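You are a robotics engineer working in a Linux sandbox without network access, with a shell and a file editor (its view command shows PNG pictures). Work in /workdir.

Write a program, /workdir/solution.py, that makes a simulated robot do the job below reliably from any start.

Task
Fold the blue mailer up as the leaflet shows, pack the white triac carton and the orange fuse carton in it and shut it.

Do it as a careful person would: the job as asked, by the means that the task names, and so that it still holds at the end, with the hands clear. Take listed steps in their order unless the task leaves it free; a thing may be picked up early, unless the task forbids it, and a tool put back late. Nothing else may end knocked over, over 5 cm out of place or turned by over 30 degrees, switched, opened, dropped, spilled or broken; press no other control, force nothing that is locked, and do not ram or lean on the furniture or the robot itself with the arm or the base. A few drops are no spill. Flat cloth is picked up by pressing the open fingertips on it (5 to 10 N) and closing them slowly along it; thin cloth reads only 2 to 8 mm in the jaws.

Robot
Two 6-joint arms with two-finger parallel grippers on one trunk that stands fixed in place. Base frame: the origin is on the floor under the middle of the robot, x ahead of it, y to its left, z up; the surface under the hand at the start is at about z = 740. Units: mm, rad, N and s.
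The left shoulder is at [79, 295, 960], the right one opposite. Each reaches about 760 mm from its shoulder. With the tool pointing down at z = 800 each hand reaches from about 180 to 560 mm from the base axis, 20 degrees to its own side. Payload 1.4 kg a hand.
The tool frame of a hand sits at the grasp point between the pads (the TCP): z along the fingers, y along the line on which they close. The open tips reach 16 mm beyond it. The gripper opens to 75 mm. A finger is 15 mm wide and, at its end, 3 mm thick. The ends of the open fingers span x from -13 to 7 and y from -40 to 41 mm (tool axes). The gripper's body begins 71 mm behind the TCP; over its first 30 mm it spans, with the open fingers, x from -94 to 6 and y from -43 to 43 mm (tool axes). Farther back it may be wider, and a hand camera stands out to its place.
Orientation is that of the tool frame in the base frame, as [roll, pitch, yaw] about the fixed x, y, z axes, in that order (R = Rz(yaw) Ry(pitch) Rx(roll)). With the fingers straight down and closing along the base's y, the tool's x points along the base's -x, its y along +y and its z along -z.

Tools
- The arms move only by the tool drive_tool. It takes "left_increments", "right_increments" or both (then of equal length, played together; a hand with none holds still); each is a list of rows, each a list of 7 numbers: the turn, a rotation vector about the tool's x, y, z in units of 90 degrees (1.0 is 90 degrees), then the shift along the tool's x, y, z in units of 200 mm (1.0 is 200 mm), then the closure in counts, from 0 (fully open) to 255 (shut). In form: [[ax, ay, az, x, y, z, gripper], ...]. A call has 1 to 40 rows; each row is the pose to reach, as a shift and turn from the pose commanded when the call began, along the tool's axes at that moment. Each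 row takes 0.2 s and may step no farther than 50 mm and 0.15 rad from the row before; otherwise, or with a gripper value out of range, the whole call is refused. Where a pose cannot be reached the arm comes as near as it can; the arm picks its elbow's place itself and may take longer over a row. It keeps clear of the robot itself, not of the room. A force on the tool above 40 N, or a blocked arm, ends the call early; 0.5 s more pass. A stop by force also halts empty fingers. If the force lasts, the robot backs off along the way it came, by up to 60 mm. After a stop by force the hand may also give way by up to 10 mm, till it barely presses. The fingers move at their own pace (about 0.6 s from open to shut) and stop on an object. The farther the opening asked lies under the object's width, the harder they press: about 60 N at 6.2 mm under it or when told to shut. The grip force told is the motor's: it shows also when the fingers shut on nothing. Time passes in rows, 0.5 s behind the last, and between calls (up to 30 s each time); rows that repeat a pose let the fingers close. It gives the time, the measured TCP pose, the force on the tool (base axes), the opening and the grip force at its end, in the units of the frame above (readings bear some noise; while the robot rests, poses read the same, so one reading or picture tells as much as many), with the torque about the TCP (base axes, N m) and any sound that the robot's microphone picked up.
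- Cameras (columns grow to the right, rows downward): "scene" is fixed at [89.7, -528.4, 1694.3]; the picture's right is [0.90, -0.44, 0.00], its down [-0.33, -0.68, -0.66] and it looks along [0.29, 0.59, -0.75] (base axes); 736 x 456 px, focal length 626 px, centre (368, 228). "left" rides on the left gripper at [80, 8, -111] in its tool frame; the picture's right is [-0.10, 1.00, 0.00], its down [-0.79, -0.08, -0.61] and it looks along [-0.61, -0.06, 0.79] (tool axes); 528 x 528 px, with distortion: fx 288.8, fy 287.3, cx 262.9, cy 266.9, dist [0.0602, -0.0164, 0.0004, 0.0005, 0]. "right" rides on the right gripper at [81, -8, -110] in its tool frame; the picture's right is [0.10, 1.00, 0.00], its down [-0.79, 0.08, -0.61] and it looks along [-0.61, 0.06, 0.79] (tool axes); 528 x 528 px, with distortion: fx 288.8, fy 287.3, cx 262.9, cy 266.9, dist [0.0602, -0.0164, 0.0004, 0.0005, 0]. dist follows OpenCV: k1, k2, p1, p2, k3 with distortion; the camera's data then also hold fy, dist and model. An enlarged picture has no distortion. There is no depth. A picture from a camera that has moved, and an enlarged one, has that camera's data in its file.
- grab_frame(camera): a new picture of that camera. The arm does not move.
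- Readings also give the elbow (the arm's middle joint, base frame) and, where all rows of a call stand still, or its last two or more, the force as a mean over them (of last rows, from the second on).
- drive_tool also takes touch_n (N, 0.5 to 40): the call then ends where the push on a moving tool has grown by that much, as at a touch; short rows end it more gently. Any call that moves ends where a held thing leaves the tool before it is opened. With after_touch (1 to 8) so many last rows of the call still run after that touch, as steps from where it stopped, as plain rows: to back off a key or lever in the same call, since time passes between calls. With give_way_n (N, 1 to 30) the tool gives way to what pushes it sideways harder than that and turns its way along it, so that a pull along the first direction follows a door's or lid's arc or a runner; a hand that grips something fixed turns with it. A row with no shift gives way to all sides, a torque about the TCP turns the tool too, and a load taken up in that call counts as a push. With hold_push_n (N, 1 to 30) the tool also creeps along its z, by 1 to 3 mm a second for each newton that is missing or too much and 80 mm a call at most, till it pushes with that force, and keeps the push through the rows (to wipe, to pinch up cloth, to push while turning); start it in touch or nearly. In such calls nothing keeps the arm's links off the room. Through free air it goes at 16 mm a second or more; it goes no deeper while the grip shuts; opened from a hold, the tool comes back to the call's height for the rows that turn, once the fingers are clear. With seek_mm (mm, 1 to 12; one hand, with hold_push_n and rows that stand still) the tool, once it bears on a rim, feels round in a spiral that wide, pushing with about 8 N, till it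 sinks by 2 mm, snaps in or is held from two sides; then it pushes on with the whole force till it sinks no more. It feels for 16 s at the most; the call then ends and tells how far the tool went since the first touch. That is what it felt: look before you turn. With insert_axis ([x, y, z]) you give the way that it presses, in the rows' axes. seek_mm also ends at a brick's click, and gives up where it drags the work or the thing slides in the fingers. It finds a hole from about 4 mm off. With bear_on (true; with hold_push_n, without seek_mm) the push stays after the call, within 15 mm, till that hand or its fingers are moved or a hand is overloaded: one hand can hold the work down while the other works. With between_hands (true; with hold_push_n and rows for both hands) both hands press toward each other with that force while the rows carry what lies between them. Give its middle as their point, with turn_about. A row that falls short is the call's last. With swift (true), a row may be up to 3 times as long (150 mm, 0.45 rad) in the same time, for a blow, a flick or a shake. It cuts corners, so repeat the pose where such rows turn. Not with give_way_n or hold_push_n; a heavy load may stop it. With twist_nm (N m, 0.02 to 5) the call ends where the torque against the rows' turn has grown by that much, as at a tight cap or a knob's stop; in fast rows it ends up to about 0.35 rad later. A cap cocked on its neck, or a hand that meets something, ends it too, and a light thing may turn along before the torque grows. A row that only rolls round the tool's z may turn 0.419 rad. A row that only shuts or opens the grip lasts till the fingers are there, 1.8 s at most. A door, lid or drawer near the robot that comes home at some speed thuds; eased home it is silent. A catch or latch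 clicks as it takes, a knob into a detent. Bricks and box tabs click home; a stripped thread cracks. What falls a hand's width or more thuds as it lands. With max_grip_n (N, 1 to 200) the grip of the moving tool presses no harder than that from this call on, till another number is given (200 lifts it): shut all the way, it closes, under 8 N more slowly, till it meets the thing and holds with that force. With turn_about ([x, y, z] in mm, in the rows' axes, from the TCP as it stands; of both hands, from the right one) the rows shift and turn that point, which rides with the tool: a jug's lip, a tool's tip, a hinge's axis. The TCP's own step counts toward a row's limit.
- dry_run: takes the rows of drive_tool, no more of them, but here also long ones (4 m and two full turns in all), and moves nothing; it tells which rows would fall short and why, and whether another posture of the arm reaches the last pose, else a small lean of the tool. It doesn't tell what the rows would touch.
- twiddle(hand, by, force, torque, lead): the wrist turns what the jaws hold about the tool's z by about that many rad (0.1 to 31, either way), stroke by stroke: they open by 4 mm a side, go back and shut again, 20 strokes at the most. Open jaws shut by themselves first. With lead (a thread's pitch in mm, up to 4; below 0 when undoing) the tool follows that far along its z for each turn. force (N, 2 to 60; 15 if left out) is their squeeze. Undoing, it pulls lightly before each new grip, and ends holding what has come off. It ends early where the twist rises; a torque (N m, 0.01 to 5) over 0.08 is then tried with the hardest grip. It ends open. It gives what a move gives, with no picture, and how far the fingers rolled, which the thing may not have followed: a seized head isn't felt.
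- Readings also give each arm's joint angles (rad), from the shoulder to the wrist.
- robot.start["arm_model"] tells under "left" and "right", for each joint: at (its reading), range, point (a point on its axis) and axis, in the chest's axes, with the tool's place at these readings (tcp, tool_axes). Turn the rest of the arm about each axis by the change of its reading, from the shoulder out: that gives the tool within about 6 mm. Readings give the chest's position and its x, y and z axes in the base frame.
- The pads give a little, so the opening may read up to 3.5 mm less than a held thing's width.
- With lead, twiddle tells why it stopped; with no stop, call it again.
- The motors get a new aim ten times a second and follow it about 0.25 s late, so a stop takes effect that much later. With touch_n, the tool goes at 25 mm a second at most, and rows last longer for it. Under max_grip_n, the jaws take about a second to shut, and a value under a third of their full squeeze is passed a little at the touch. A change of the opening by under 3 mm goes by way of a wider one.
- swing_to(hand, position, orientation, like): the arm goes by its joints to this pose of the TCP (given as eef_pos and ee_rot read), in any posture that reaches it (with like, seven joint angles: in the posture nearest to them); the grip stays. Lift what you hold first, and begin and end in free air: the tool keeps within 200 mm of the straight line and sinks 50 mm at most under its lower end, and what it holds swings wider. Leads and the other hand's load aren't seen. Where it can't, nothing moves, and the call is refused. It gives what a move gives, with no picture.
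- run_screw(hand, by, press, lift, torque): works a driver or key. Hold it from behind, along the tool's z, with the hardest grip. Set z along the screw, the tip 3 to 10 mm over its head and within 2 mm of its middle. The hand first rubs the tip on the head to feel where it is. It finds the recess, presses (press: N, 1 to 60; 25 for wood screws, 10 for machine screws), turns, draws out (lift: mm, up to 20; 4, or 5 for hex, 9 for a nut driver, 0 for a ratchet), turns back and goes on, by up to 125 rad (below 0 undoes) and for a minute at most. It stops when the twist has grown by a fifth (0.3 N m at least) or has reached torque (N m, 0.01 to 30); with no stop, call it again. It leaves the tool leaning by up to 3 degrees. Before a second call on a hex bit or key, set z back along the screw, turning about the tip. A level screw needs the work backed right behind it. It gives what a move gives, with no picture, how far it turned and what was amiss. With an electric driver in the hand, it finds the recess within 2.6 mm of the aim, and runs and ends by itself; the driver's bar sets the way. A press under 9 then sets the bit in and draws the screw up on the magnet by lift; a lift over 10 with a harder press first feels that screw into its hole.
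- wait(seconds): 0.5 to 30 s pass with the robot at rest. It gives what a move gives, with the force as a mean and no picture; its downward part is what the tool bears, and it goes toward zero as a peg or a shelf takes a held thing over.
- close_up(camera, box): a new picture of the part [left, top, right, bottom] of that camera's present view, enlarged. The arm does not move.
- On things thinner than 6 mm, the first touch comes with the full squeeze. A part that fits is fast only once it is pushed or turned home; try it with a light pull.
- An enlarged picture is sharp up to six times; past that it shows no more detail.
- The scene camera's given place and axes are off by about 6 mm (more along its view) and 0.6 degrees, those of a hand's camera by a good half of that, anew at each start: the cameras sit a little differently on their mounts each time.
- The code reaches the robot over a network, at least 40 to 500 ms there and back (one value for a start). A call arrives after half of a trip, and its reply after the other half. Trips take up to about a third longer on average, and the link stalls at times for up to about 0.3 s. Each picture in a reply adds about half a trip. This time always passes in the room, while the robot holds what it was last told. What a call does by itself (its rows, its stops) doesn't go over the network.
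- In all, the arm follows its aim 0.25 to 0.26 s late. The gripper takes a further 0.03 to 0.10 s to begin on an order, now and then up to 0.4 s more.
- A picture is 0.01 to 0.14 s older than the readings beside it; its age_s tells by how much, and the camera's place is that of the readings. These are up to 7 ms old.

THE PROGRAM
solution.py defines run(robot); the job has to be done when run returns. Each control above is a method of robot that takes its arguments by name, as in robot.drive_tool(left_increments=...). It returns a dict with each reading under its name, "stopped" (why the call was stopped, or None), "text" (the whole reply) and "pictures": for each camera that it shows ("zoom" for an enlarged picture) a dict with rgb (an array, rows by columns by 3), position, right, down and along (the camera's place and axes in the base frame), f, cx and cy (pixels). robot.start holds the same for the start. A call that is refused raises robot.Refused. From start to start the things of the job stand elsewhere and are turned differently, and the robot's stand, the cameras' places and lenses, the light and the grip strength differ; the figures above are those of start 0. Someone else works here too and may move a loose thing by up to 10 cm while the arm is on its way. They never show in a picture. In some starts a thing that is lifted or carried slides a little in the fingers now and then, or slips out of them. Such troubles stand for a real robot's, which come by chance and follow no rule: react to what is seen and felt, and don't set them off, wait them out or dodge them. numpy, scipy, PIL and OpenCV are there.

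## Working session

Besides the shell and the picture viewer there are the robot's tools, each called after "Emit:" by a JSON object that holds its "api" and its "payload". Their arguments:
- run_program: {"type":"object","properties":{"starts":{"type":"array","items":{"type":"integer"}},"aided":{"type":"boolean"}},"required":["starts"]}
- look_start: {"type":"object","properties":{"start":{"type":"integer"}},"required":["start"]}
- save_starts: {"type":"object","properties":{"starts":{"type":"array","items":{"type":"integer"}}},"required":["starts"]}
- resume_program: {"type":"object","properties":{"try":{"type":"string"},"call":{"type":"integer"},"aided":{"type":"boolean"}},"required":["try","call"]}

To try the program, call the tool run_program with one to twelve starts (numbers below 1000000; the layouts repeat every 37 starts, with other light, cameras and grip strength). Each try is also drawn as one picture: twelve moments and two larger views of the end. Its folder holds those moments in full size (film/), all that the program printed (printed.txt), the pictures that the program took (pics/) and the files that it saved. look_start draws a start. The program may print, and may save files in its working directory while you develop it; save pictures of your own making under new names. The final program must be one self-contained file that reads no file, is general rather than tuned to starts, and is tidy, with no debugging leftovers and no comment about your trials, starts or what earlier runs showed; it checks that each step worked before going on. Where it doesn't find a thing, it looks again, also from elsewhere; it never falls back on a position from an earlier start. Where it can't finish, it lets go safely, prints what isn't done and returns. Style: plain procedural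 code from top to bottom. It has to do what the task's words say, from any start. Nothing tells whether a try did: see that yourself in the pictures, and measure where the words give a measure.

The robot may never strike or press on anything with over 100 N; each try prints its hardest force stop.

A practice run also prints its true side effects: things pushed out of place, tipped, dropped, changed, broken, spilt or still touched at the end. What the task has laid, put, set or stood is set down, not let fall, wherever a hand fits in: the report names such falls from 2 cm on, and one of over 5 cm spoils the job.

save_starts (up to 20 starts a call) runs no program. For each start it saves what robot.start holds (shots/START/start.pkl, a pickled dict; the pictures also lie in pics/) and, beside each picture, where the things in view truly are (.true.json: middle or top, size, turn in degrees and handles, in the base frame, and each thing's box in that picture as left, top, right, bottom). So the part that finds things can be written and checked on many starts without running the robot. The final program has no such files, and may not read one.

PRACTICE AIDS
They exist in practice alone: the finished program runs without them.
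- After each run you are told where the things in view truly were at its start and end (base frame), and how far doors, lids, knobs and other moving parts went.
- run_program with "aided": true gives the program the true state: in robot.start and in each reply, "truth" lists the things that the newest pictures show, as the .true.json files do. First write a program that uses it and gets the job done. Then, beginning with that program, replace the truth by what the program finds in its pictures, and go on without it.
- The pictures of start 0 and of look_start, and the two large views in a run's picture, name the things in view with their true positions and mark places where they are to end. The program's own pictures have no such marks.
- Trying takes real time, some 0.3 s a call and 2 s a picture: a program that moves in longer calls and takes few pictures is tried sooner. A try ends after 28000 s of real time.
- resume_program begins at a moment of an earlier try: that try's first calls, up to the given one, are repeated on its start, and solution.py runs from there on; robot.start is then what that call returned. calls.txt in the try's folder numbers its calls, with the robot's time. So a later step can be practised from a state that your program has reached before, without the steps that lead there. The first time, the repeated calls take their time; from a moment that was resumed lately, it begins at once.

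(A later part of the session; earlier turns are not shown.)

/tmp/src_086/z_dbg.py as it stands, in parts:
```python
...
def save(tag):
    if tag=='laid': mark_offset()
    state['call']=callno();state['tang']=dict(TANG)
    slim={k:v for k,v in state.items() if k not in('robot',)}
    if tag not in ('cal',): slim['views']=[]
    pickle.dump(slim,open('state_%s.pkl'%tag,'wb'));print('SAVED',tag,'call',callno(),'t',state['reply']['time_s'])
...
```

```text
truly, at the start (base frame, mm): blue mailer middle [458.0, 80.0, 741.0], turned -110.0 degrees; white triac carton middle [678.0, -139.0, 749.0], turned 163.0 degrees; blue mailer inside top [462.0, 79.0, 743.0], turned -110.0 degrees; orange fuse carton middle [720.0, -274.0, 749.0], turned 93.0 degrees; scrap tray middle [435.0, -505.0, 751.0], turned -90.0 degrees; scorched processor middle [435.0, -325.0, 757.0], turned -90.0 degrees; chip stand middle [435.0, -325.0, 747.0], turned -90.0 degrees; blue mailer left front ear middle [416.0, 217.0, 741.0], turned to -0.0 degrees (shut 90.0, open 0.0); cartridge fuse middle [469.0, -680.0, 751.0], turned -90.0 degrees; red thumb nut middle [603.0, -470.0, 790.0], turned -90.0 degrees; fuse rest middle [490.0, -680.0, 745.0], turned -90.0 degrees; blue mailer left inner wall middle [522.0, 260.0, 741.0], turned to 0.0 degrees (shut 90.0, open 0.0); blue mailer left wall top middle [511.0, 229.0, 741.0], turned to 0.0 degrees (shut 90.0, open 0.0); finned cooler middle [603.0, -420.0, 780.0], turned -90.0 degrees; red thumb nut middle [603.0, -370.0, 790.0], turned -90.0 degrees; processor middle [603.0, -420.0, 764.0], turned -90.0 degrees
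truly, at the end (base frame, mm): scorched processor middle [435.0, -325.0, 757.0], turned -90.0 degrees; scrap tray middle [435.0, -505.0, 751.0], turned -90.0 degrees; chip stand middle [435.0, -325.0, 747.0], turned -90.0 degrees; blue mailer left wall top middle [392.0, 209.0, 803.0], turned to 83.0 degrees (shut 90.0, open 0.0); blue mailer left front ear middle [359.0, 206.0, 772.0], turned to 89.5 degrees (shut 90.0, open 0.0); blue mailer left outer wall middle [391.0, 212.0, 772.0], turned to 89.6 degrees (shut 90.0, open 0.0); blue mailer left inner wall middle [392.0, 205.0, 773.0], turned to 96.3 degrees (shut 90.0, open 0.0); blue mailer left lid wing middle [393.0, 201.0, 778.0], turned to 90.6 degrees (shut 90.0, open 0.0); blue mailer front wall middle [343.0, 114.0, 772.0], turned to 87.3 degrees (shut 90.0, open 0.0); blue mailer tuck flap middle [346.0, 114.0, 771.0], turned to 88.4 degrees (shut 90.0, open 0.0); blue mailer lid middle [400.0, 119.0, 800.0], turned to 91.2 degrees (shut 90.0, open 0.0); red thumb nut middle [603.0, -470.0, 790.0], turned -90.0 degrees; red thumb nut middle [603.0, -370.0, 790.0], turned -90.0 degrees; finned cooler middle [603.0, -420.0, 780.0], turned -90.0 degrees; cartridge fuse middle [469.0, -680.0, 751.0], turned -90.0 degrees; processor middle [603.0, -420.0, 764.0], turned -90.0 degrees
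truly, parts that move: blue mailer left front ear turns from 90 (shut) to 0 (open) degrees: -0 at the start, -27.7 to 155 on the way, 89.5 at the end; blue mailer left inner wall turns from 90 (shut) to 0 (open) degrees: 0 at the start, 0 to 111.9 on the way, 96.3 at the end; blue mailer left wall top turns from 90 (shut) to 0 (open) degrees: 0 at the start, 0 to 98.8 on the way, 83 at the end; blue mailer right inner wall turns from 90 (shut) to 0 (open) degrees: 0 at the start, -0.1 to 109.7 on the way, 97 at the end; blue mailer front wall turns from 90 (shut) to 0 (open) degrees: 0 at the start, -0.8 to 146.3 on the way, 87.3 at the end; blue mailer left outer wall turns from 90 (shut) to 0 (open) degrees: -0 at the start, -0.7 to 90.4 on the way, 89.6 at the end; blue mailer right front ear turns from 90 (shut) to 0 (open) degrees: -0 at the start, -20 to 153.7 on the way, 89.5 at the end; blue mailer back wall turns from 90 (shut) to 0 (open) degrees: -0 at the start, -0 to 148 on the way, 91.3 at the end
The mailer is folded, packed and shut.

start 1021: the program ran to its end; ended at 986 s after 512 calls; force stops 0; side effects: none; picture: runs/086_start1021/film.png
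truly, at the start (base frame, mm): blue mailer middle [456.0, 248.0, 741.0], turned -73.0 degrees; white triac carton middle [669.0, -34.0, 749.0], turned 180.0 degrees; blue mailer inside top [460.0, 250.0, 743.0], turned -73.0 degrees; orange fuse carton middle [547.0, -136.0, 749.0], turned -7.0 degrees; blue mailer front wall middle [373.0, 223.0, 741.0], turned to 0.0 degrees (shut 90.0, open 0.0); cartridge fuse middle [469.0, -530.0, 751.0], turned -90.0 degrees; scrap tray middle [435.0, -355.0, 751.0], turned -90.0 degrees; blue mailer right front ear middle [408.0, 113.0, 741.0], turned to -0.0 degrees (shut 90.0, open 0.0); blue mailer left front ear middle [340.0, 333.0, 741.0], turned to -0.0 degrees (shut 90.0, open 0.0); fuse rest middle [490.0, -530.0, 745.0], turned -90.0 degrees; cartridge fuse middle [513.0, -530.0, 751.0], turned -90.0 degrees; blue mailer right outer wall middle [493.0, 130.0, 741.0], turned to -0.0 degrees (shut 90.0, open 0.0); blue mailer left outer wall middle [419.0, 367.0, 741.0], turned to -0.0 degrees (shut 90.0, open 0.0); ring choke middle [465.0, -600.0, 746.0], turned -90.0 degrees; blue mailer right wall top middle [503.0, 98.0, 741.0], turned to 0.0 degrees (shut 90.0, open 0.0); blue mailer back wall middle [539.0, 274.0, 741.0], turned to -0.0 degrees (shut 90.0, open 0.0)
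truly, at the end (base frame, mm): white triac carton middle [403.0, 153.0, 752.0], turned -177.0 degrees; scrap tray middle [435.0, -355.0, 751.0], turned -90.0 degrees; blue mailer left wall top middle [399.0, 210.0, 803.0], turned to 80.9 degrees (shut 90.0, open 0.0); blue mailer left front ear middle [366.0, 208.0, 772.0], turned to 89.5 degrees (shut 90.0, open 0.0); blue mailer left outer wall middle [399.0, 213.0, 772.0], turned to 89.6 degrees (shut 90.0, open 0.0); blue mailer left inner wall middle [399.0, 206.0, 774.0], turned to 98.4 degrees (shut 90.0, open 0.0); blue mailer left lid wing middle [400.0, 201.0, 778.0], turned to 90.7 degrees (shut 90.0, open 0.0); fuse rest middle [490.0, -530.0, 745.0], turned -90.0 degrees; ring choke middle [465.0, -600.0, 746.0], turned -90.0 degrees; scorched processor middle [435.0, -175.0, 757.0], turned -90.0 degrees; chip stand middle [435.0, -175.0, 747.0], turned -90.0 degrees; blue mailer front wall middle [344.0, 117.0, 772.0], turned to 86.9 degrees (shut 90.0, open 0.0); blue mailer tuck flap middle [348.0, 117.0, 771.0], turned to 88.4 degrees (shut 90.0, open 0.0); blue mailer lid middle [403.0, 120.0, 800.0], turned to 91.2 degrees (shut 90.0, open 0.0); triac module middle [465.0, -665.0, 757.0], turned -90.0 degrees; ring choke middle [525.0, -600.0, 746.0], turned -90.0 degrees
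truly, parts that move: blue mailer front wall turns from 90 (shut) to 0 (open) degrees: 0 at the start, -1.3 to 146.2 on the way, 86.9 at the end; blue mailer right front ear turns from 90 (shut) to 0 (open) degrees: -0 at the start, -19.4 to 152.1 on the way, 89.5 at the end; blue mailer left front ear turns from 90 (shut) to 0 (open) degrees: -0 at the start, -27.5 to 152.9 on the way, 89.5 at the end; blue mailer right outer wall turns from 90 (shut) to 0 (open) degrees: -0 at the start, -0 to 90.4 on the way, 89.6 at the end; blue mailer left outer wall turns from 90 (shut) to 0 (open) degrees: -0 at the start, -0 to 90.4 on the way, 89.6 at the end; blue mailer right wall top turns from 90 (shut) to 0 (open) degrees: 0 at the start, 0 to 98.3 on the way, 83.5 at the end; blue mailer back wall turns from 90 (shut) to 0 (open) degrees: -0 at the start, -0 to 147.8 on the way, 91.3 at the end; blue mailer left wall top turns from 90 (shut) to 0 (open) degrees: 0 at the start, 0 to 97.7 on the way, 80.9 at the end
The mailer is folded, packed and shut.

start 1001: the program ran to its end; ended at 930 s after 480 calls; force stops 0; side effects: none; picture: runs/086_start1001/film.png
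truly, at the start (base frame, mm): blue mailer middle [368.0, 98.0, 741.0], turned -85.0 degrees; white triac carton middle [603.0, -196.0, 749.0], turned 68.0 degrees; blue mailer inside top [372.0, 99.0, 743.0], turned -85.0 degrees; orange fuse carton middle [418.0, -261.0, 749.0], turned 35.0 degrees; blue mailer front wall middle [282.0, 92.0, 741.0], turned to 0.0 degrees (shut 90.0, open 0.0); blue mailer right front ear middle [292.0, -23.0, 741.0], turned to -0.0 degrees (shut 90.0, open 0.0); scrap tray middle [335.0, -505.0, 751.0], turned -90.0 degrees; blue mailer right outer wall middle [378.0, -25.0, 741.0], turned to -0.0 degrees (shut 90.0, open 0.0); blue mailer left front ear middle [274.0, 206.0, 741.0], turned to -0.0 degrees (shut 90.0, open 0.0); scorched processor middle [335.0, -325.0, 757.0], turned -90.0 degrees; blue mailer right wall top middle [381.0, -59.0, 741.0], turned to 0.0 degrees (shut 90.0, open 0.0); chip stand middle [335.0, -325.0, 747.0], turned -90.0 degrees; blue mailer left outer wall middle [359.0, 222.0, 741.0], turned to -0.0 degrees (shut 90.0, open 0.0); blue mailer back wall middle [455.0, 105.0, 741.0], turned to -0.0 degrees (shut 90.0, open 0.0); blue mailer right inner wall middle [383.0, -92.0, 741.0], turned to 0.0 degrees (shut 90.0, open 0.0); blue mailer right back ear middle [463.0, -9.0, 741.0], turned to 0.0 degrees (shut 90.0, open 0.0)
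truly, at the end (base frame, mm): scorched processor middle [335.0, -325.0, 757.0], turned -90.0 degrees; scrap tray middle [335.0, -505.0, 751.0], turned -90.0 degrees; chip stand middle [335.0, -325.0, 747.0], turned -90.0 degrees; red thumb nut middle [503.0, -470.0, 790.0], turned -90.0 degrees; red thumb nut middle [503.0, -370.0, 790.0], turned -90.0 degrees; blue mailer left wall top middle [388.0, 210.0, 803.0], turned to 80.1 degrees (shut 90.0, open 0.0); finned cooler middle [503.0, -420.0, 780.0], turned -90.0 degrees; blue mailer left front ear middle [356.0, 208.0, 772.0], turned to 89.5 degrees (shut 90.0, open 0.0); processor middle [503.0, -420.0, 764.0], turned -90.0 degrees; blue mailer left outer wall middle [388.0, 214.0, 772.0], turned to 89.6 degrees (shut 90.0, open 0.0); mainboard middle [495.0, -420.0, 760.0], turned -90.0 degrees; blue mailer left inner wall middle [389.0, 207.0, 774.0], turned to 99.1 degrees (shut 90.0, open 0.0); blue mailer left lid wing middle [390.0, 202.0, 778.0], turned to 91.5 degrees (shut 90.0, open 0.0); cartridge fuse middle [369.0, -680.0, 751.0], turned -90.0 degrees; fuse rest middle [390.0, -680.0, 745.0], turned -90.0 degrees; cartridge fuse middle [413.0, -680.0, 751.0], turned -90.0 degrees
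truly, parts that move: blue mailer front wall turns from 90 (shut) to 0 (open) degrees: 0 at the start, 0 to 146.1 on the way, 87.4 at the end; blue mailer right front ear turns from 90 (shut) to 0 (open) degrees: -0 at the start, -19.3 to 151.9 on the way, 89.5 at the end; blue mailer right outer wall turns from 90 (shut) to 0 (open) degrees: -0 at the start, -0 to 90.4 on the way, 89.6 at the end; blue mailer left front ear turns from 90 (shut) to 0 (open) degrees: -0 at the start, -27.1 to 150.2 on the way, 89.5 at the end; blue mailer right wall top turns from 90 (shut) to 0 (open) degrees: 0 at the start, -0.1 to 98.7 on the way, 83.3 at the end; blue mailer left outer wall turns from 90 (shut) to 0 (open) degrees: -0 at the start, -1 to 90.4 on the way, 89.6 at the end; blue mailer back wall turns from 90 (shut) to 0 (open) degrees: -0 at the start, -0 to 148.3 on the way, 91.2 at the end; blue mailer right inner wall turns from 90 (shut) to 0 (open) degrees: 0 at the start, -0.1 to 113.7 on the way, 96 at the end
The mailer is folded, packed and shut.

start 1004: the program ran to its end; ended at 909 s after 484 calls; force stops 0; side effects: none; picture: runs/086_start1004/film.png
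truly, at the start (base frame, mm): blue mailer middle [368.0, 197.0, 741.0], turned -80.0 degrees; white triac carton middle [314.0, -40.0, 749.0], turned 117.0 degrees; blue mailer inside top [372.0, 198.0, 743.0], turned -80.0 degrees; orange fuse carton middle [589.0, 28.0, 749.0], turned -171.0 degrees; blue mailer left outer wall middle [348.0, 320.0, 741.0], turned to -0.0 degrees (shut 90.0, open 0.0); blue mailer left front ear middle [265.0, 296.0, 741.0], turned to -0.0 degrees (shut 90.0, open 0.0); blue mailer left wall top middle [342.0, 353.0, 741.0], turned to 0.0 degrees (shut 90.0, open 0.0); blue mailer left inner wall middle [336.0, 386.0, 741.0], turned to 0.0 degrees (shut 90.0, open 0.0); blue mailer front wall middle [283.0, 183.0, 741.0], turned to 0.0 degrees (shut 90.0, open 0.0); blue mailer left back ear middle [433.0, 325.0, 741.0], turned to 0.0 degrees (shut 90.0, open 0.0); blue mailer back wall middle [454.0, 212.0, 741.0], turned to -0.0 degrees (shut 90.0, open 0.0); scorched processor middle [335.0, -175.0, 757.0], turned -90.0 degrees; blue mailer left lid wing middle [521.0, 329.0, 741.0], turned to 0.0 degrees (shut 90.0, open 0.0); blue mailer right front ear middle [303.0, 70.0, 741.0], turned to -0.0 degrees (shut 90.0, open 0.0); chip stand middle [335.0, -175.0, 747.0], turned -90.0 degrees; blue mailer right outer wall middle [389.0, 75.0, 741.0], turned to -0.0 degrees (shut 90.0, open 0.0)
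truly, at the end (base frame, mm): white triac carton middle [396.0, 152.0, 752.0], turned 3.0 degrees; scrap tray middle [335.0, -355.0, 751.0], turned -90.0 degrees; cartridge fuse middle [369.0, -530.0, 751.0], turned -90.0 degrees; fuse rest middle [390.0, -530.0, 745.0], turned -90.0 degrees; blue mailer left wall top middle [387.0, 210.0, 803.0], turned to 80.1 degrees (shut 90.0, open 0.0); blue mailer left front ear middle [354.0, 209.0, 772.0], turned to 89.5 degrees (shut 90.0, open 0.0); ring choke middle [365.0, -600.0, 746.0], turned -90.0 degrees; blue mailer left outer wall middle [387.0, 213.0, 772.0], turned to 89.6 degrees (shut 90.0, open 0.0); blue mailer left inner wall middle [387.0, 206.0, 774.0], turned to 99.1 degrees (shut 90.0, open 0.0); blue mailer left lid wing middle [388.0, 202.0, 778.0], turned to 90.0 degrees (shut 90.0, open 0.0); red thumb nut middle [503.0, -320.0, 790.0], turned -90.0 degrees; ring choke middle [425.0, -600.0, 746.0], turned -90.0 degrees; scorched processor middle [335.0, -175.0, 757.0], turned -90.0 degrees; triac module middle [365.0, -665.0, 757.0], turned -90.0 degrees; chip stand middle [335.0, -175.0, 747.0], turned -90.0 degrees; finned cooler middle [503.0, -270.0, 780.0], turned -90.0 degrees
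truly, parts that move: blue mailer left outer wall turns from 90 (shut) to 0 (open) degrees: -0 at the start, -0 to 90.4 on the way, 89.6 at the end; blue mailer left front ear turns from 90 (shut) to 0 (open) degrees: -0 at the start, -27.3 to 154.5 on the way, 89.5 at the end; blue mailer left wall top turns from 90 (shut) to 0 (open) degrees: 0 at the start, 0 to 90.6 on the way, 80.1 at the end; blue mailer left inner wall turns from 90 (shut) to 0 (open) degrees: 0 at the start, -0.1 to 110.3 on the way, 99.1 at the end; blue mailer front wall turns from 90 (shut) to 0 (open) degrees: 0 at the start, 0 to 146.2 on the way, 87.2 at the end; blue mailer left back ear turns from 90 (shut) to 0 (open) degrees: 0 at the start, -27.8 to 151.5 on the way, 89.5 at the end; blue mailer back wall turns from 90 (shut) to 0 (open) degrees: -0 at the start, -0 to 148 on the way, 91.3 at the end; blue mailer left lid wing turns from 90 (shut) to 0 (open) degrees: 0 at the start, -0.2 to 159.5 on the way, 90 at the end
The mailer is folded, packed and shut.

start 1007: the program ran to its end; ended at 1174 s after 475 calls; force stops 0; side effects: none; picture: runs/086_start1007/film.png
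truly, at the start (base frame, mm): blue mailer middle [296.0, 40.0, 741.0], turned -97.0 degrees; white triac carton middle [394.0, -252.0, 749.0], turned -95.0 degrees; blue mailer inside top [300.0, 40.0, 743.0], turned -97.0 degrees; orange fuse carton middle [291.0, -244.0, 749.0], turned 77.0 degrees; red thumb nut middle [453.0, -370.0, 790.0], turned -90.0 degrees; scorched processor middle [285.0, -325.0, 757.0], turned -90.0 degrees; chip stand middle [285.0, -325.0, 747.0], turned -90.0 degrees; finned cooler middle [453.0, -420.0, 780.0], turned -90.0 degrees; mainboard middle [445.0, -420.0, 760.0], turned -90.0 degrees; blue mailer right inner wall middle [273.0, -150.0, 741.0], turned to 0.0 degrees (shut 90.0, open 0.0); red thumb nut middle [453.0, -470.0, 790.0], turned -90.0 degrees; blue mailer right wall top middle [277.0, -117.0, 741.0], turned to 0.0 degrees (shut 90.0, open 0.0); blue mailer right back ear middle [367.0, -84.0, 741.0], turned to 0.0 degrees (shut 90.0, open 0.0); blue mailer right lid wing middle [455.0, -85.0, 741.0], turned to 0.0 degrees (shut 90.0, open 0.0); blue mailer right outer wall middle [281.0, -83.0, 741.0], turned to -0.0 degrees (shut 90.0, open 0.0); blue mailer left inner wall middle [320.0, 230.0, 741.0], turned to 0.0 degrees (shut 90.0, open 0.0)
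truly, at the end (base frame, mm): scorched processor middle [285.0, -325.0, 757.0], turned -90.0 degrees; scrap tray middle [285.0, -505.0, 751.0], turned -90.0 degrees; chip stand middle [285.0, -325.0, 747.0], turned -90.0 degrees; red thumb nut middle [453.0, -470.0, 790.0], turned -90.0 degrees; red thumb nut middle [453.0, -370.0, 790.0], turned -90.0 degrees; finned cooler middle [453.0, -420.0, 780.0], turned -90.0 degrees; processor middle [453.0, -420.0, 764.0], turned -90.0 degrees; blue mailer left wall top middle [355.0, 216.0, 803.0], turned to 80.7 degrees (shut 90.0, open 0.0); mainboard middle [445.0, -420.0, 760.0], turned -90.0 degrees; blue mailer left front ear middle [323.0, 212.0, 772.0], turned to 89.5 degrees (shut 90.0, open 0.0); blue mailer left outer wall middle [355.0, 219.0, 772.0], turned to 89.6 degrees (shut 90.0, open 0.0); blue mailer left inner wall middle [356.0, 212.0, 774.0], turned to 98.6 degrees (shut 90.0, open 0.0); blue mailer left lid wing middle [357.0, 207.0, 778.0], turned to 91.3 degrees (shut 90.0, open 0.0); cartridge fuse middle [319.0, -680.0, 751.0], turned -90.0 degrees; fuse rest middle [340.0, -680.0, 745.0], turned -90.0 degrees; cartridge fuse middle [363.0, -680.0, 751.0], turned -90.0 degrees
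truly, parts that move: blue mailer right inner wall turns from 90 (shut) to 0 (open) degrees: 0 at the start, 0 to 110.2 on the way, 96.9 at the end; blue mailer right wall top turns from 90 (shut) to 0 (open) degrees: 0 at the start, 0 to 98.9 on the way, 82.4 at the end; blue mailer right back ear turns from 90 (shut) to 0 (open) degrees: 0 at the start, -26.1 to 152.2 on the way, 89.5 at the end; blue mailer right lid wing turns from 90 (shut) to 0 (open) degrees: 0 at the start, -10.8 to 162.9 on the way, 92.3 at the end; blue mailer right outer wall turns from 90 (shut) to 0 (open) degrees: -0 at the start, -0 to 90.4 on the way, 89.6 at the end; blue mailer left inner wall turns from 90 (shut) to 0 (open) degrees: 0 at the start, -0.1 to 109.2 on the way, 98.6 at the end; blue mailer left wall top turns from 90 (shut) to 0 (open) degrees: 0 at the start, 0 to 98.6 on the way, 80.7 at the end; blue mailer left outer wall turns from 90 (shut) to 0 (open) degrees: -0 at the start, -0.1 to 90.4 on the way, 89.6 at the end
The mailer is folded, packed and shut.

start 1010: the program ran to its end; ended at 1040 s after 490 calls; force stops 0; side effects: none; picture: runs/086_start1010/film.png
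truly, at the start (base frame, mm): blue mailer middle [490.0, 36.0, 741.0], turned -123.0 degrees; white triac carton middle [525.0, -308.0, 749.0], turned 157.0 degrees; blue mailer inside top [494.0, 34.0, 743.0], turned -123.0 degrees; orange fuse carton middle [621.0, -211.0, 749.0], turned -34.0 degrees; scrap tray middle [435.0, -555.0, 751.0], turned -90.0 degrees; scorched processor middle [435.0, -375.0, 757.0], turned -90.0 degrees; chip stand middle [435.0, -375.0, 747.0], turned -90.0 degrees; blue mailer left front ear middle [480.0, 179.0, 741.0], turned to -0.0 degrees (shut 90.0, open 0.0); cartridge fuse middle [469.0, -730.0, 751.0], turned -90.0 degrees; red thumb nut middle [603.0, -520.0, 790.0], turned -90.0 degrees; fuse rest middle [490.0, -730.0, 745.0], turned -90.0 degrees; blue mailer left inner wall middle [593.0, 197.0, 741.0], turned to 0.0 degrees (shut 90.0, open 0.0); finned cooler middle [603.0, -470.0, 780.0], turned -90.0 degrees; red thumb nut middle [603.0, -420.0, 790.0], turned -90.0 degrees; cartridge fuse middle [513.0, -730.0, 751.0], turned -90.0 degrees; blue mailer left wall top middle [575.0, 169.0, 741.0], turned to 0.0 degrees (shut 90.0, open 0.0)
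truly, at the end (base frame, mm): scorched processor middle [435.0, -375.0, 757.0], turned -90.0 degrees; chip stand middle [435.0, -375.0, 747.0], turned -90.0 degrees; blue mailer left wall top middle [398.0, 200.0, 803.0], turned to 80.8 degrees (shut 90.0, open 0.0); blue mailer left front ear middle [365.0, 200.0, 772.0], turned to 89.5 degrees (shut 90.0, open 0.0); scrap tray middle [435.0, -555.0, 751.0], turned -90.0 degrees; blue mailer left outer wall middle [398.0, 203.0, 772.0], turned to 89.6 degrees (shut 90.0, open 0.0); blue mailer left inner wall middle [397.0, 196.0, 774.0], turned to 98.5 degrees (shut 90.0, open 0.0); blue mailer left lid wing middle [401.0, 192.0, 778.0], turned to 89.0 degrees (shut 90.0, open 0.0); blue mailer front wall middle [339.0, 110.0, 772.0], turned to 87.7 degrees (shut 90.0, open 0.0); blue mailer tuck flap middle [344.0, 110.0, 771.0], turned to 85.2 degrees (shut 90.0, open 0.0); blue mailer lid middle [400.0, 110.0, 800.0], turned to 94.1 degrees (shut 90.0, open 0.0); red thumb nut middle [603.0, -420.0, 790.0], turned -90.0 degrees; blue mailer back wall middle [454.0, 109.0, 772.0], turned to 88.3 degrees (shut 90.0, open 0.0); finned cooler middle [603.0, -470.0, 780.0], turned -90.0 degrees; red thumb nut middle [603.0, -520.0, 790.0], turned -90.0 degrees; processor middle [603.0, -470.0, 764.0], turned -90.0 degrees
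truly, parts that move: blue mailer left front ear turns from 90 (shut) to 0 (open) degrees: -0 at the start, -23.4 to 154.6 on the way, 89.5 at the end; blue mailer left inner wall turns from 90 (shut) to 0 (open) degrees: 0 at the start, 0 to 110.1 on the way, 98.5 at the end; blue mailer left wall top turns from 90 (shut) to 0 (open) degrees: 0 at the start, 0 to 98.1 on the way, 80.8 at the end; blue mailer right inner wall turns from 90 (shut) to 0 (open) degrees: 0 at the start, -0.2 to 109.8 on the way, 90.5 at the end; blue mailer right wall top turns from 90 (shut) to 0 (open) degrees: 0 at the start, -0.2 to 98.7 on the way, 88.8 at the end; blue mailer front wall turns from 90 (shut) to 0 (open) degrees: 0 at the start, -1.1 to 144.8 on the way, 87.7 at the end; blue mailer right front ear turns from 90 (shut) to 0 (open) degrees: -0 at the start, -15.4 to 151.9 on the way, 89.5 at the end; blue mailer left outer wall turns from 90 (shut) to 0 (open) degrees: -0 at the start, -0.9 to 90.4 on the way, 89.6 at the end
The mailer is folded, packed and shut.

start 1013: the program ran to its end; ended at 1099 s after 535 calls; force stops 0; side effects: none; picture: runs/086_start1013/film.png
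truly, at the start (base frame, mm): blue mailer middle [353.0, 217.0, 741.0], turned -89.0 degrees; white triac carton middle [314.0, -62.0, 749.0], turned -84.0 degrees; blue mailer inside top [357.0, 217.0, 743.0], turned -89.0 degrees; orange fuse carton middle [563.0, -55.0, 749.0], turned 113.0 degrees; scrap tray middle [335.0, -355.0, 751.0], turned -90.0 degrees; cartridge fuse middle [369.0, -530.0, 751.0], turned -90.0 degrees; fuse rest middle [390.0, -530.0, 745.0], turned -90.0 degrees; cartridge fuse middle [413.0, -530.0, 751.0], turned -90.0 degrees; red thumb nut middle [503.0, -320.0, 790.0], turned -90.0 degrees; blue mailer front wall middle [266.0, 216.0, 741.0], turned to -0.0 degrees (shut 90.0, open 0.0); blue mailer left outer wall middle [351.0, 341.0, 741.0], turned to -0.0 degrees (shut 90.0, open 0.0); blue mailer left front ear middle [265.0, 331.0, 741.0], turned to -0.0 degrees (shut 90.0, open 0.0); ring choke middle [365.0, -600.0, 746.0], turned -90.0 degrees; blue mailer back wall middle [440.0, 219.0, 741.0], turned to -0.0 degrees (shut 90.0, open 0.0); finned cooler middle [503.0, -270.0, 780.0], turned -90.0 degrees; scorched processor middle [335.0, -175.0, 757.0], turned -90.0 degrees
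truly, at the end (base frame, mm): white triac carton middle [400.0, 161.0, 752.0], turned -178.0 degrees; scrap tray middle [335.0, -355.0, 751.0], turned -90.0 degrees; cartridge fuse middle [369.0, -530.0, 751.0], turned -90.0 degrees; fuse rest middle [390.0, -530.0, 745.0], turned -90.0 degrees; cartridge fuse middle [413.0, -530.0, 751.0], turned -90.0 degrees; blue mailer left wall top middle [391.0, 215.0, 803.0], turned to 80.7 degrees (shut 90.0, open 0.0); blue mailer left front ear middle [358.0, 214.0, 772.0], turned to 89.5 degrees (shut 90.0, open 0.0); ring choke middle [365.0, -600.0, 746.0], turned -90.0 degrees; blue mailer left outer wall middle [390.0, 218.0, 772.0], turned to 89.6 degrees (shut 90.0, open 0.0); blue mailer left inner wall middle [391.0, 211.0, 774.0], turned to 98.6 degrees (shut 90.0, open 0.0); blue mailer left lid wing middle [391.0, 206.0, 778.0], turned to 91.2 degrees (shut 90.0, open 0.0); red thumb nut middle [503.0, -320.0, 790.0], turned -90.0 degrees; ring choke middle [425.0, -600.0, 746.0], turned -90.0 degrees; scorched processor middle [335.0, -175.0, 757.0], turned -90.0 degrees; triac module middle [365.0, -665.0, 757.0], turned -90.0 degrees; chip stand middle [335.0, -175.0, 747.0], turned -90.0 degrees
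truly, parts that move: blue mailer front wall turns from 90 (shut) to 0 (open) degrees: -0 at the start, -0 to 145.5 on the way, 87.2 at the end; blue mailer left outer wall turns from 90 (shut) to 0 (open) degrees: -0 at the start, -0 to 90.4 on the way, 89.6 at the end; blue mailer left front ear turns from 90 (shut) to 0 (open) degrees: -0 at the start, -25.6 to 153 on the way, 89.5 at the end; blue mailer back wall turns from 90 (shut) to 0 (open) degrees: -0 at the start, -0 to 148.4 on the way, 91.3 at the end; blue mailer right back ear turns from 90 (shut) to 0 (open) degrees: 0 at the start, -28.9 to 152 on the way, 89.5 at the end; blue mailer right outer wall turns from 90 (shut) to 0 (open) degrees: -0 at the start, -0 to 90.4 on the way, 89.6 at the end; blue mailer right wall top turns from 90 (shut) to 0 (open) degrees: 0 at the start, -0.1 to 98.7 on the way, 82.7 at the end; blue mailer right lid wing turns from 90 (shut) to 0 (open) degrees: 0 at the start, -11.3 to 163.5 on the way, 92.2 at the end
The mailer is folded, packed and shut.

start 1018: the program ran to its end; ended at 953 s after 466 calls; force stops 0; side effects: none; picture: runs/086_start1018/film.png
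truly, at the start (base frame, mm): blue mailer middle [389.0, 195.0, 741.0], turned -80.0 degrees; white triac carton middle [512.0, -124.0, 749.0], turned 123.0 degrees; blue mailer inside top [393.0, 196.0, 743.0], turned -80.0 degrees; orange fuse carton middle [358.0, -125.0, 749.0], turned -51.0 degrees; scrap tray middle [335.0, -405.0, 751.0], turned -90.0 degrees; blue mailer left outer wall middle [368.0, 317.0, 741.0], turned to -0.0 degrees (shut 90.0, open 0.0); blue mailer left front ear middle [285.0, 293.0, 741.0], turned to -0.0 degrees (shut 90.0, open 0.0); blue mailer front wall middle [304.0, 180.0, 741.0], turned to 0.0 degrees (shut 90.0, open 0.0); blue mailer left wall top middle [362.0, 351.0, 741.0], turned to 0.0 degrees (shut 90.0, open 0.0); blue mailer left back ear middle [454.0, 323.0, 741.0], turned to 0.0 degrees (shut 90.0, open 0.0); blue mailer back wall middle [475.0, 210.0, 741.0], turned to -0.0 degrees (shut 90.0, open 0.0); red thumb nut middle [503.0, -370.0, 790.0], turned -90.0 degrees; blue mailer left inner wall middle [356.0, 383.0, 741.0], turned to 0.0 degrees (shut 90.0, open 0.0); cartridge fuse middle [369.0, -580.0, 751.0], turned -90.0 degrees; scorched processor middle [335.0, -225.0, 757.0], turned -90.0 degrees; fuse rest middle [390.0, -580.0, 745.0], turned -90.0 degrees
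truly, at the end (base frame, mm): white triac carton middle [398.0, 152.0, 752.0], turned 3.0 degrees; scrap tray middle [335.0, -405.0, 751.0], turned -90.0 degrees; cartridge fuse middle [369.0, -580.0, 751.0], turned -90.0 degrees; scorched processor middle [335.0, -225.0, 757.0], turned -90.0 degrees; fuse rest middle [390.0, -580.0, 745.0], turned -90.0 degrees; blue mailer left wall top middle [395.0, 208.0, 803.0], turned to 80.4 degrees (shut 90.0, open 0.0); blue mailer left front ear middle [362.0, 207.0, 772.0], turned to 89.5 degrees (shut 90.0, open 0.0); red thumb nut middle [503.0, -370.0, 790.0], turned -90.0 degrees; chip stand middle [335.0, -225.0, 747.0], turned -90.0 degrees; cartridge fuse middle [413.0, -580.0, 751.0], turned -90.0 degrees; blue mailer left outer wall middle [395.0, 211.0, 772.0], turned to 89.6 degrees (shut 90.0, open 0.0); blue mailer left inner wall middle [395.0, 204.0, 774.0], turned to 98.9 degrees (shut 90.0, open 0.0); blue mailer left lid wing middle [396.0, 200.0, 778.0], turned to 90.6 degrees (shut 90.0, open 0.0); finned cooler middle [503.0, -320.0, 780.0], turned -90.0 degrees; processor middle [503.0, -320.0, 764.0], turned -90.0 degrees; ring choke middle [365.0, -650.0, 746.0], turned -90.0 degrees
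truly, parts that move: blue mailer left outer wall turns from 90 (shut) to 0 (open) degrees: -0 at the start, -0 to 90.4 on the way, 89.6 at the end; blue mailer left front ear turns from 90 (shut) to 0 (open) degrees: -0 at the start, -27.3 to 151.4 on the way, 89.5 at the end; blue mailer front wall turns from 90 (shut) to 0 (open) degrees: 0 at the start, 0 to 146.1 on the way, 87 at the end; blue mailer left wall top turns from 90 (shut) to 0 (open) degrees: 0 at the start, 0 to 97.7 on the way, 80.4 at the end; blue mailer left back ear turns from 90 (shut) to 0 (open) degrees: 0 at the start, -27.8 to 147.8 on the way, 89.5 at the end; blue mailer back wall turns from 90 (shut) to 0 (open) degrees: -0 at the start, -0 to 148.1 on the way, 91.3 at the end; blue mailer left inner wall turns from 90 (shut) to 0 (open) degrees: 0 at the start, 0 to 110.5 on the way, 98.9 at the end; blue mailer right outer wall turns from 90 (shut) to 0 (open) degrees: -0 at the start, -0 to 90.4 on the way, 89.6 at the end
The mailer is folded, packed and shut.

start 1028: the program ran to its end; ended at 1070 s after 506 calls; force stops 0; side effects: none; picture: runs/086_start1028/film.png
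truly, at the start (base frame, mm): blue mailer middle [453.0, -38.0, 741.0], turned -99.0 degrees; white triac carton middle [381.0, -278.0, 749.0], turned -15.0 degrees; blue mailer inside top [457.0, -38.0, 743.0], turned -99.0 degrees; orange fuse carton middle [550.0, -331.0, 749.0], turned -153.0 degrees; scrap tray middle [385.0, -555.0, 751.0], turned -90.0 degrees; cartridge fuse middle [419.0, -730.0, 751.0], turned -90.0 degrees; fuse rest middle [440.0, -730.0, 745.0], turned -90.0 degrees; scorched processor middle [385.0, -375.0, 757.0], turned -90.0 degrees; cartridge fuse middle [463.0, -730.0, 751.0], turned -90.0 degrees; chip stand middle [385.0, -375.0, 747.0], turned -90.0 degrees; ring choke middle [415.0, -800.0, 746.0], turned -90.0 degrees; red thumb nut middle [553.0, -520.0, 790.0], turned -90.0 degrees; finned cooler middle [553.0, -470.0, 780.0], turned -90.0 degrees; ring choke middle [475.0, -800.0, 746.0], turned -90.0 degrees; processor middle [553.0, -470.0, 764.0], turned -90.0 degrees; blue mailer left inner wall middle [483.0, 151.0, 741.0], turned to 0.0 degrees (shut 90.0, open 0.0)
truly, at the end (base frame, mm): white triac carton middle [371.0, 149.0, 752.0], turned 4.0 degrees; scorched processor middle [385.0, -375.0, 757.0], turned -90.0 degrees; chip stand middle [385.0, -375.0, 747.0], turned -90.0 degrees; scrap tray middle [385.0, -555.0, 751.0], turned -90.0 degrees; blue mailer left wall top middle [361.0, 205.0, 803.0], turned to 80.8 degrees (shut 90.0, open 0.0); blue mailer left front ear middle [328.0, 202.0, 772.0], turned to 89.5 degrees (shut 90.0, open 0.0); blue mailer left outer wall middle [361.0, 208.0, 772.0], turned to 89.6 degrees (shut 90.0, open 0.0); blue mailer left inner wall middle [362.0, 201.0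, 774.0], turned to 98.4 degrees (shut 90.0, open 0.0); blue mailer left lid wing middle [362.0, 196.0, 778.0], turned to 92.1 degrees (shut 90.0, open 0.0); red thumb nut middle [553.0, -420.0, 790.0], turned -90.0 degrees; finned cooler middle [553.0, -470.0, 780.0], turned -90.0 degrees; red thumb nut middle [553.0, -520.0, 790.0], turned -90.0 degrees; processor middle [553.0, -470.0, 764.0], turned -90.0 degrees; mainboard middle [545.0, -470.0, 760.0], turned -90.0 degrees; blue mailer front wall middle [310.0, 110.0, 772.0], turned to 87.1 degrees (shut 90.0, open 0.0); blue mailer lid middle [368.0, 115.0, 800.0], turned to 91.2 degrees (shut 90.0, open 0.0)
truly, parts that move: blue mailer left inner wall turns from 90 (shut) to 0 (open) degrees: 0 at the start, -0.7 to 110.9 on the way, 98.4 at the end; blue mailer right inner wall turns from 90 (shut) to 0 (open) degrees: 0 at the start, 0 to 110.1 on the way, 93.6 at the end; blue mailer right wall top turns from 90 (shut) to 0 (open) degrees: 0 at the start, 0 to 98.8 on the way, 85.7 at the end; blue mailer right front ear turns from 90 (shut) to 0 (open) degrees: -0 at the start, -16.7 to 154 on the way, 89.5 at the end; blue mailer right outer wall turns from 90 (shut) to 0 (open) degrees: -0 at the start, -0 to 90.4 on the way, 89.6 at the end; blue mailer left front ear turns from 90 (shut) to 0 (open) degrees: -0 at the start, -24.7 to 154.8 on the way, 89.5 at the end; blue mailer left wall top turns from 90 (shut) to 0 (open) degrees: 0 at the start, -0.3 to 98.8 on the way, 80.8 at the end; blue mailer left outer wall turns from 90 (shut) to 0 (open) degrees: -0 at the start, -0 to 90.4 on the way, 89.6 at the end
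The mailer is folded, packed and shut.
```

```bash
cd /workdir && cat > dev/ends.py <<'EOF'
import sys,glob,numpy as np
from PIL import Image,ImageDraw
ds=sys.argv[2:];W=Image.new('RGB',(1600,300*((len(ds)+1)//2)))
for i,d in enumerate(ds):
    fs=[f for f in sorted(glob.glob(d+'/pics/*_left.png'))]
    for k,f in enumerate((fs[-3],fs[-1])):
        im=np.asarray(Image.open(f).convert('RGB').crop((80,10,440,280)).resize((400,300)),float)
        im=Image.fromarray(np.clip(im*min(2.5,235/np.percentile(im,95)),0,255).astype(np.uint8))
        ImageDraw.Draw(im).text((4,4),d[9:]+' '+f[-12:-9],fill=(255,0,0))
        W.paste(im,(800*(i%2)+400*k,300*(i//2)))
W.save(sys.argv[1])
EOF
python3 dev/ends.py /tmp/e1.png $(ls -d runs/086_start* | head -6); python3 dev/ends.py /tmp/e2.png $(ls -d runs/086_start* | tail -6); cat runs/086_start*/printed.txt | sort | uniq -c; for d in runs/086_start*; do echo -n "$d "; grep -c swing_to $d/calls.txt; done
```

```text
     12 The mailer is folded, packed and shut.
runs/086_start1001 3
runs/086_start1004 0
runs/086_start1007 3
runs/086_start1010 2
runs/086_start1013 5
runs/086_start1016 0
runs/086_start1018 2
runs/086_start1021 3
runs/086_start1024 3
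runs/086_start1028 3
runs/086_start1033 2
runs/086_start1035 3
```

View /tmp/e1.png

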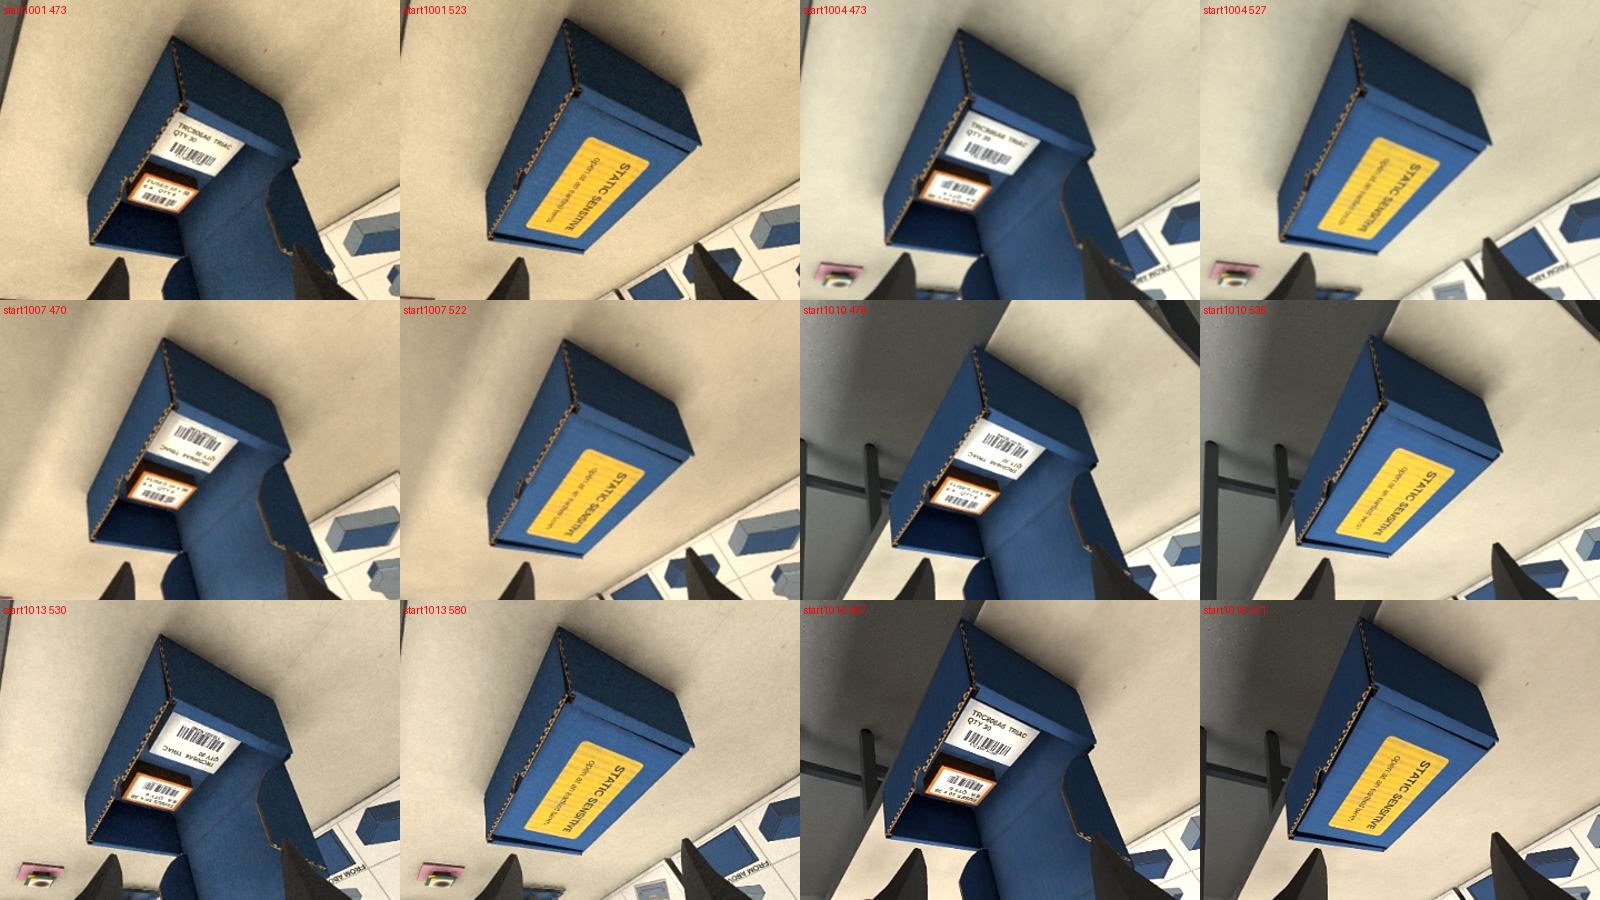

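View /tmp/e2.png

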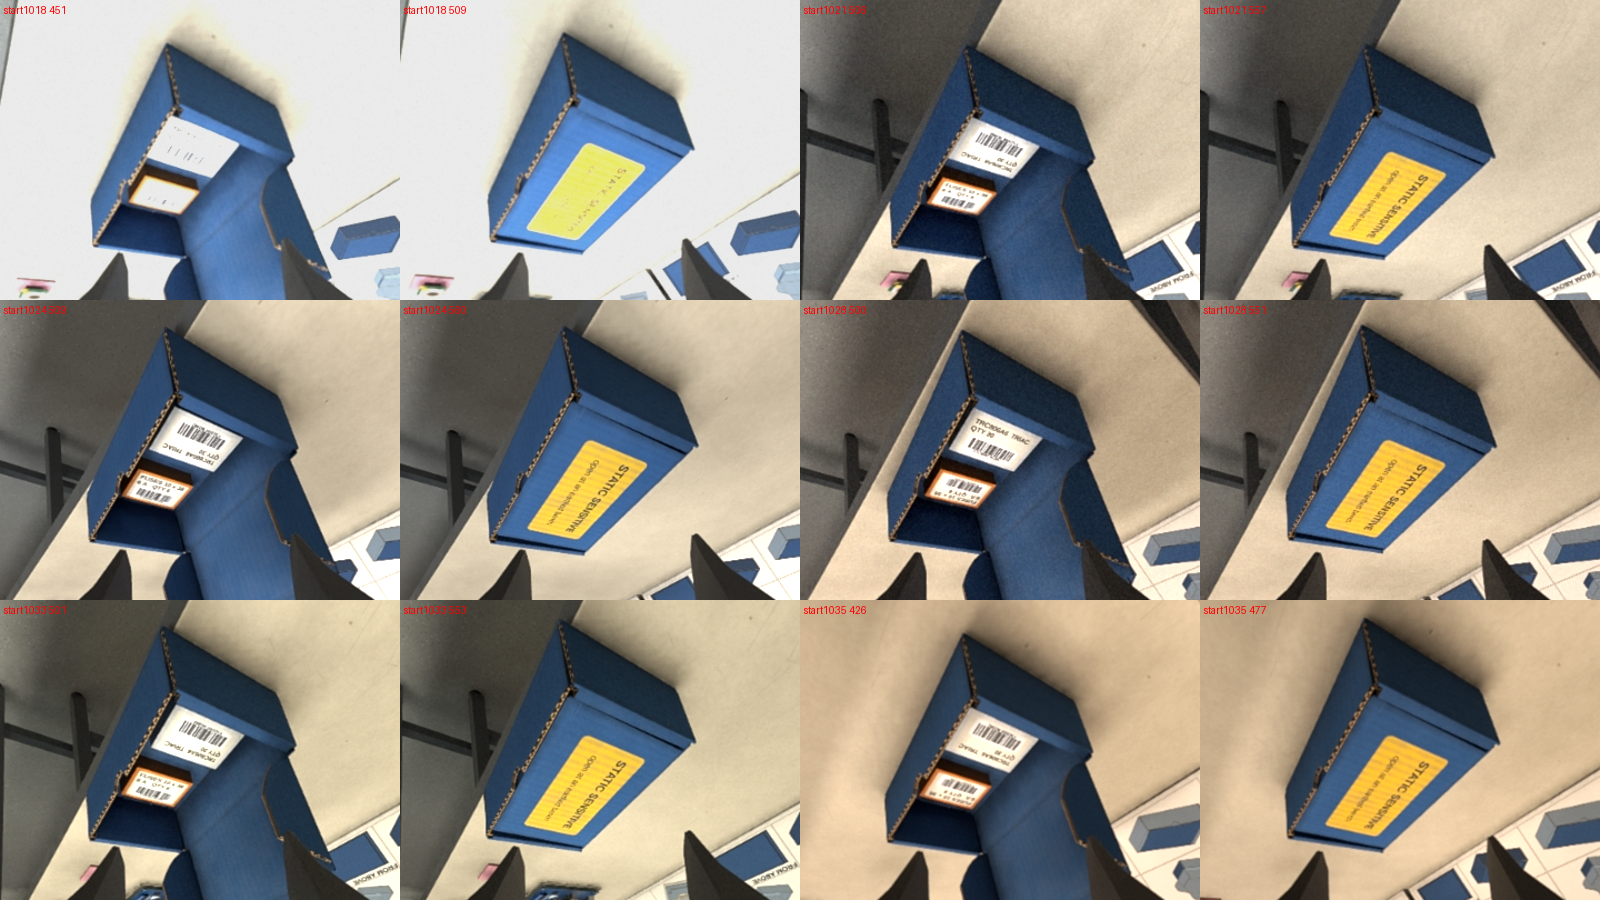

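```bash
cd /workdir && cmp solution.py /tmp/solution_086.py && echo "identical to tested build" && python3 -m py_compile solution.py && echo compiles && wc -l solution.py && grep -nE "truth|open\(|imwrite|pickle|np\.save|np\.load|\.json" solution.py | head
```

```text
identical to tested build
compiles
2058 solution.py
```

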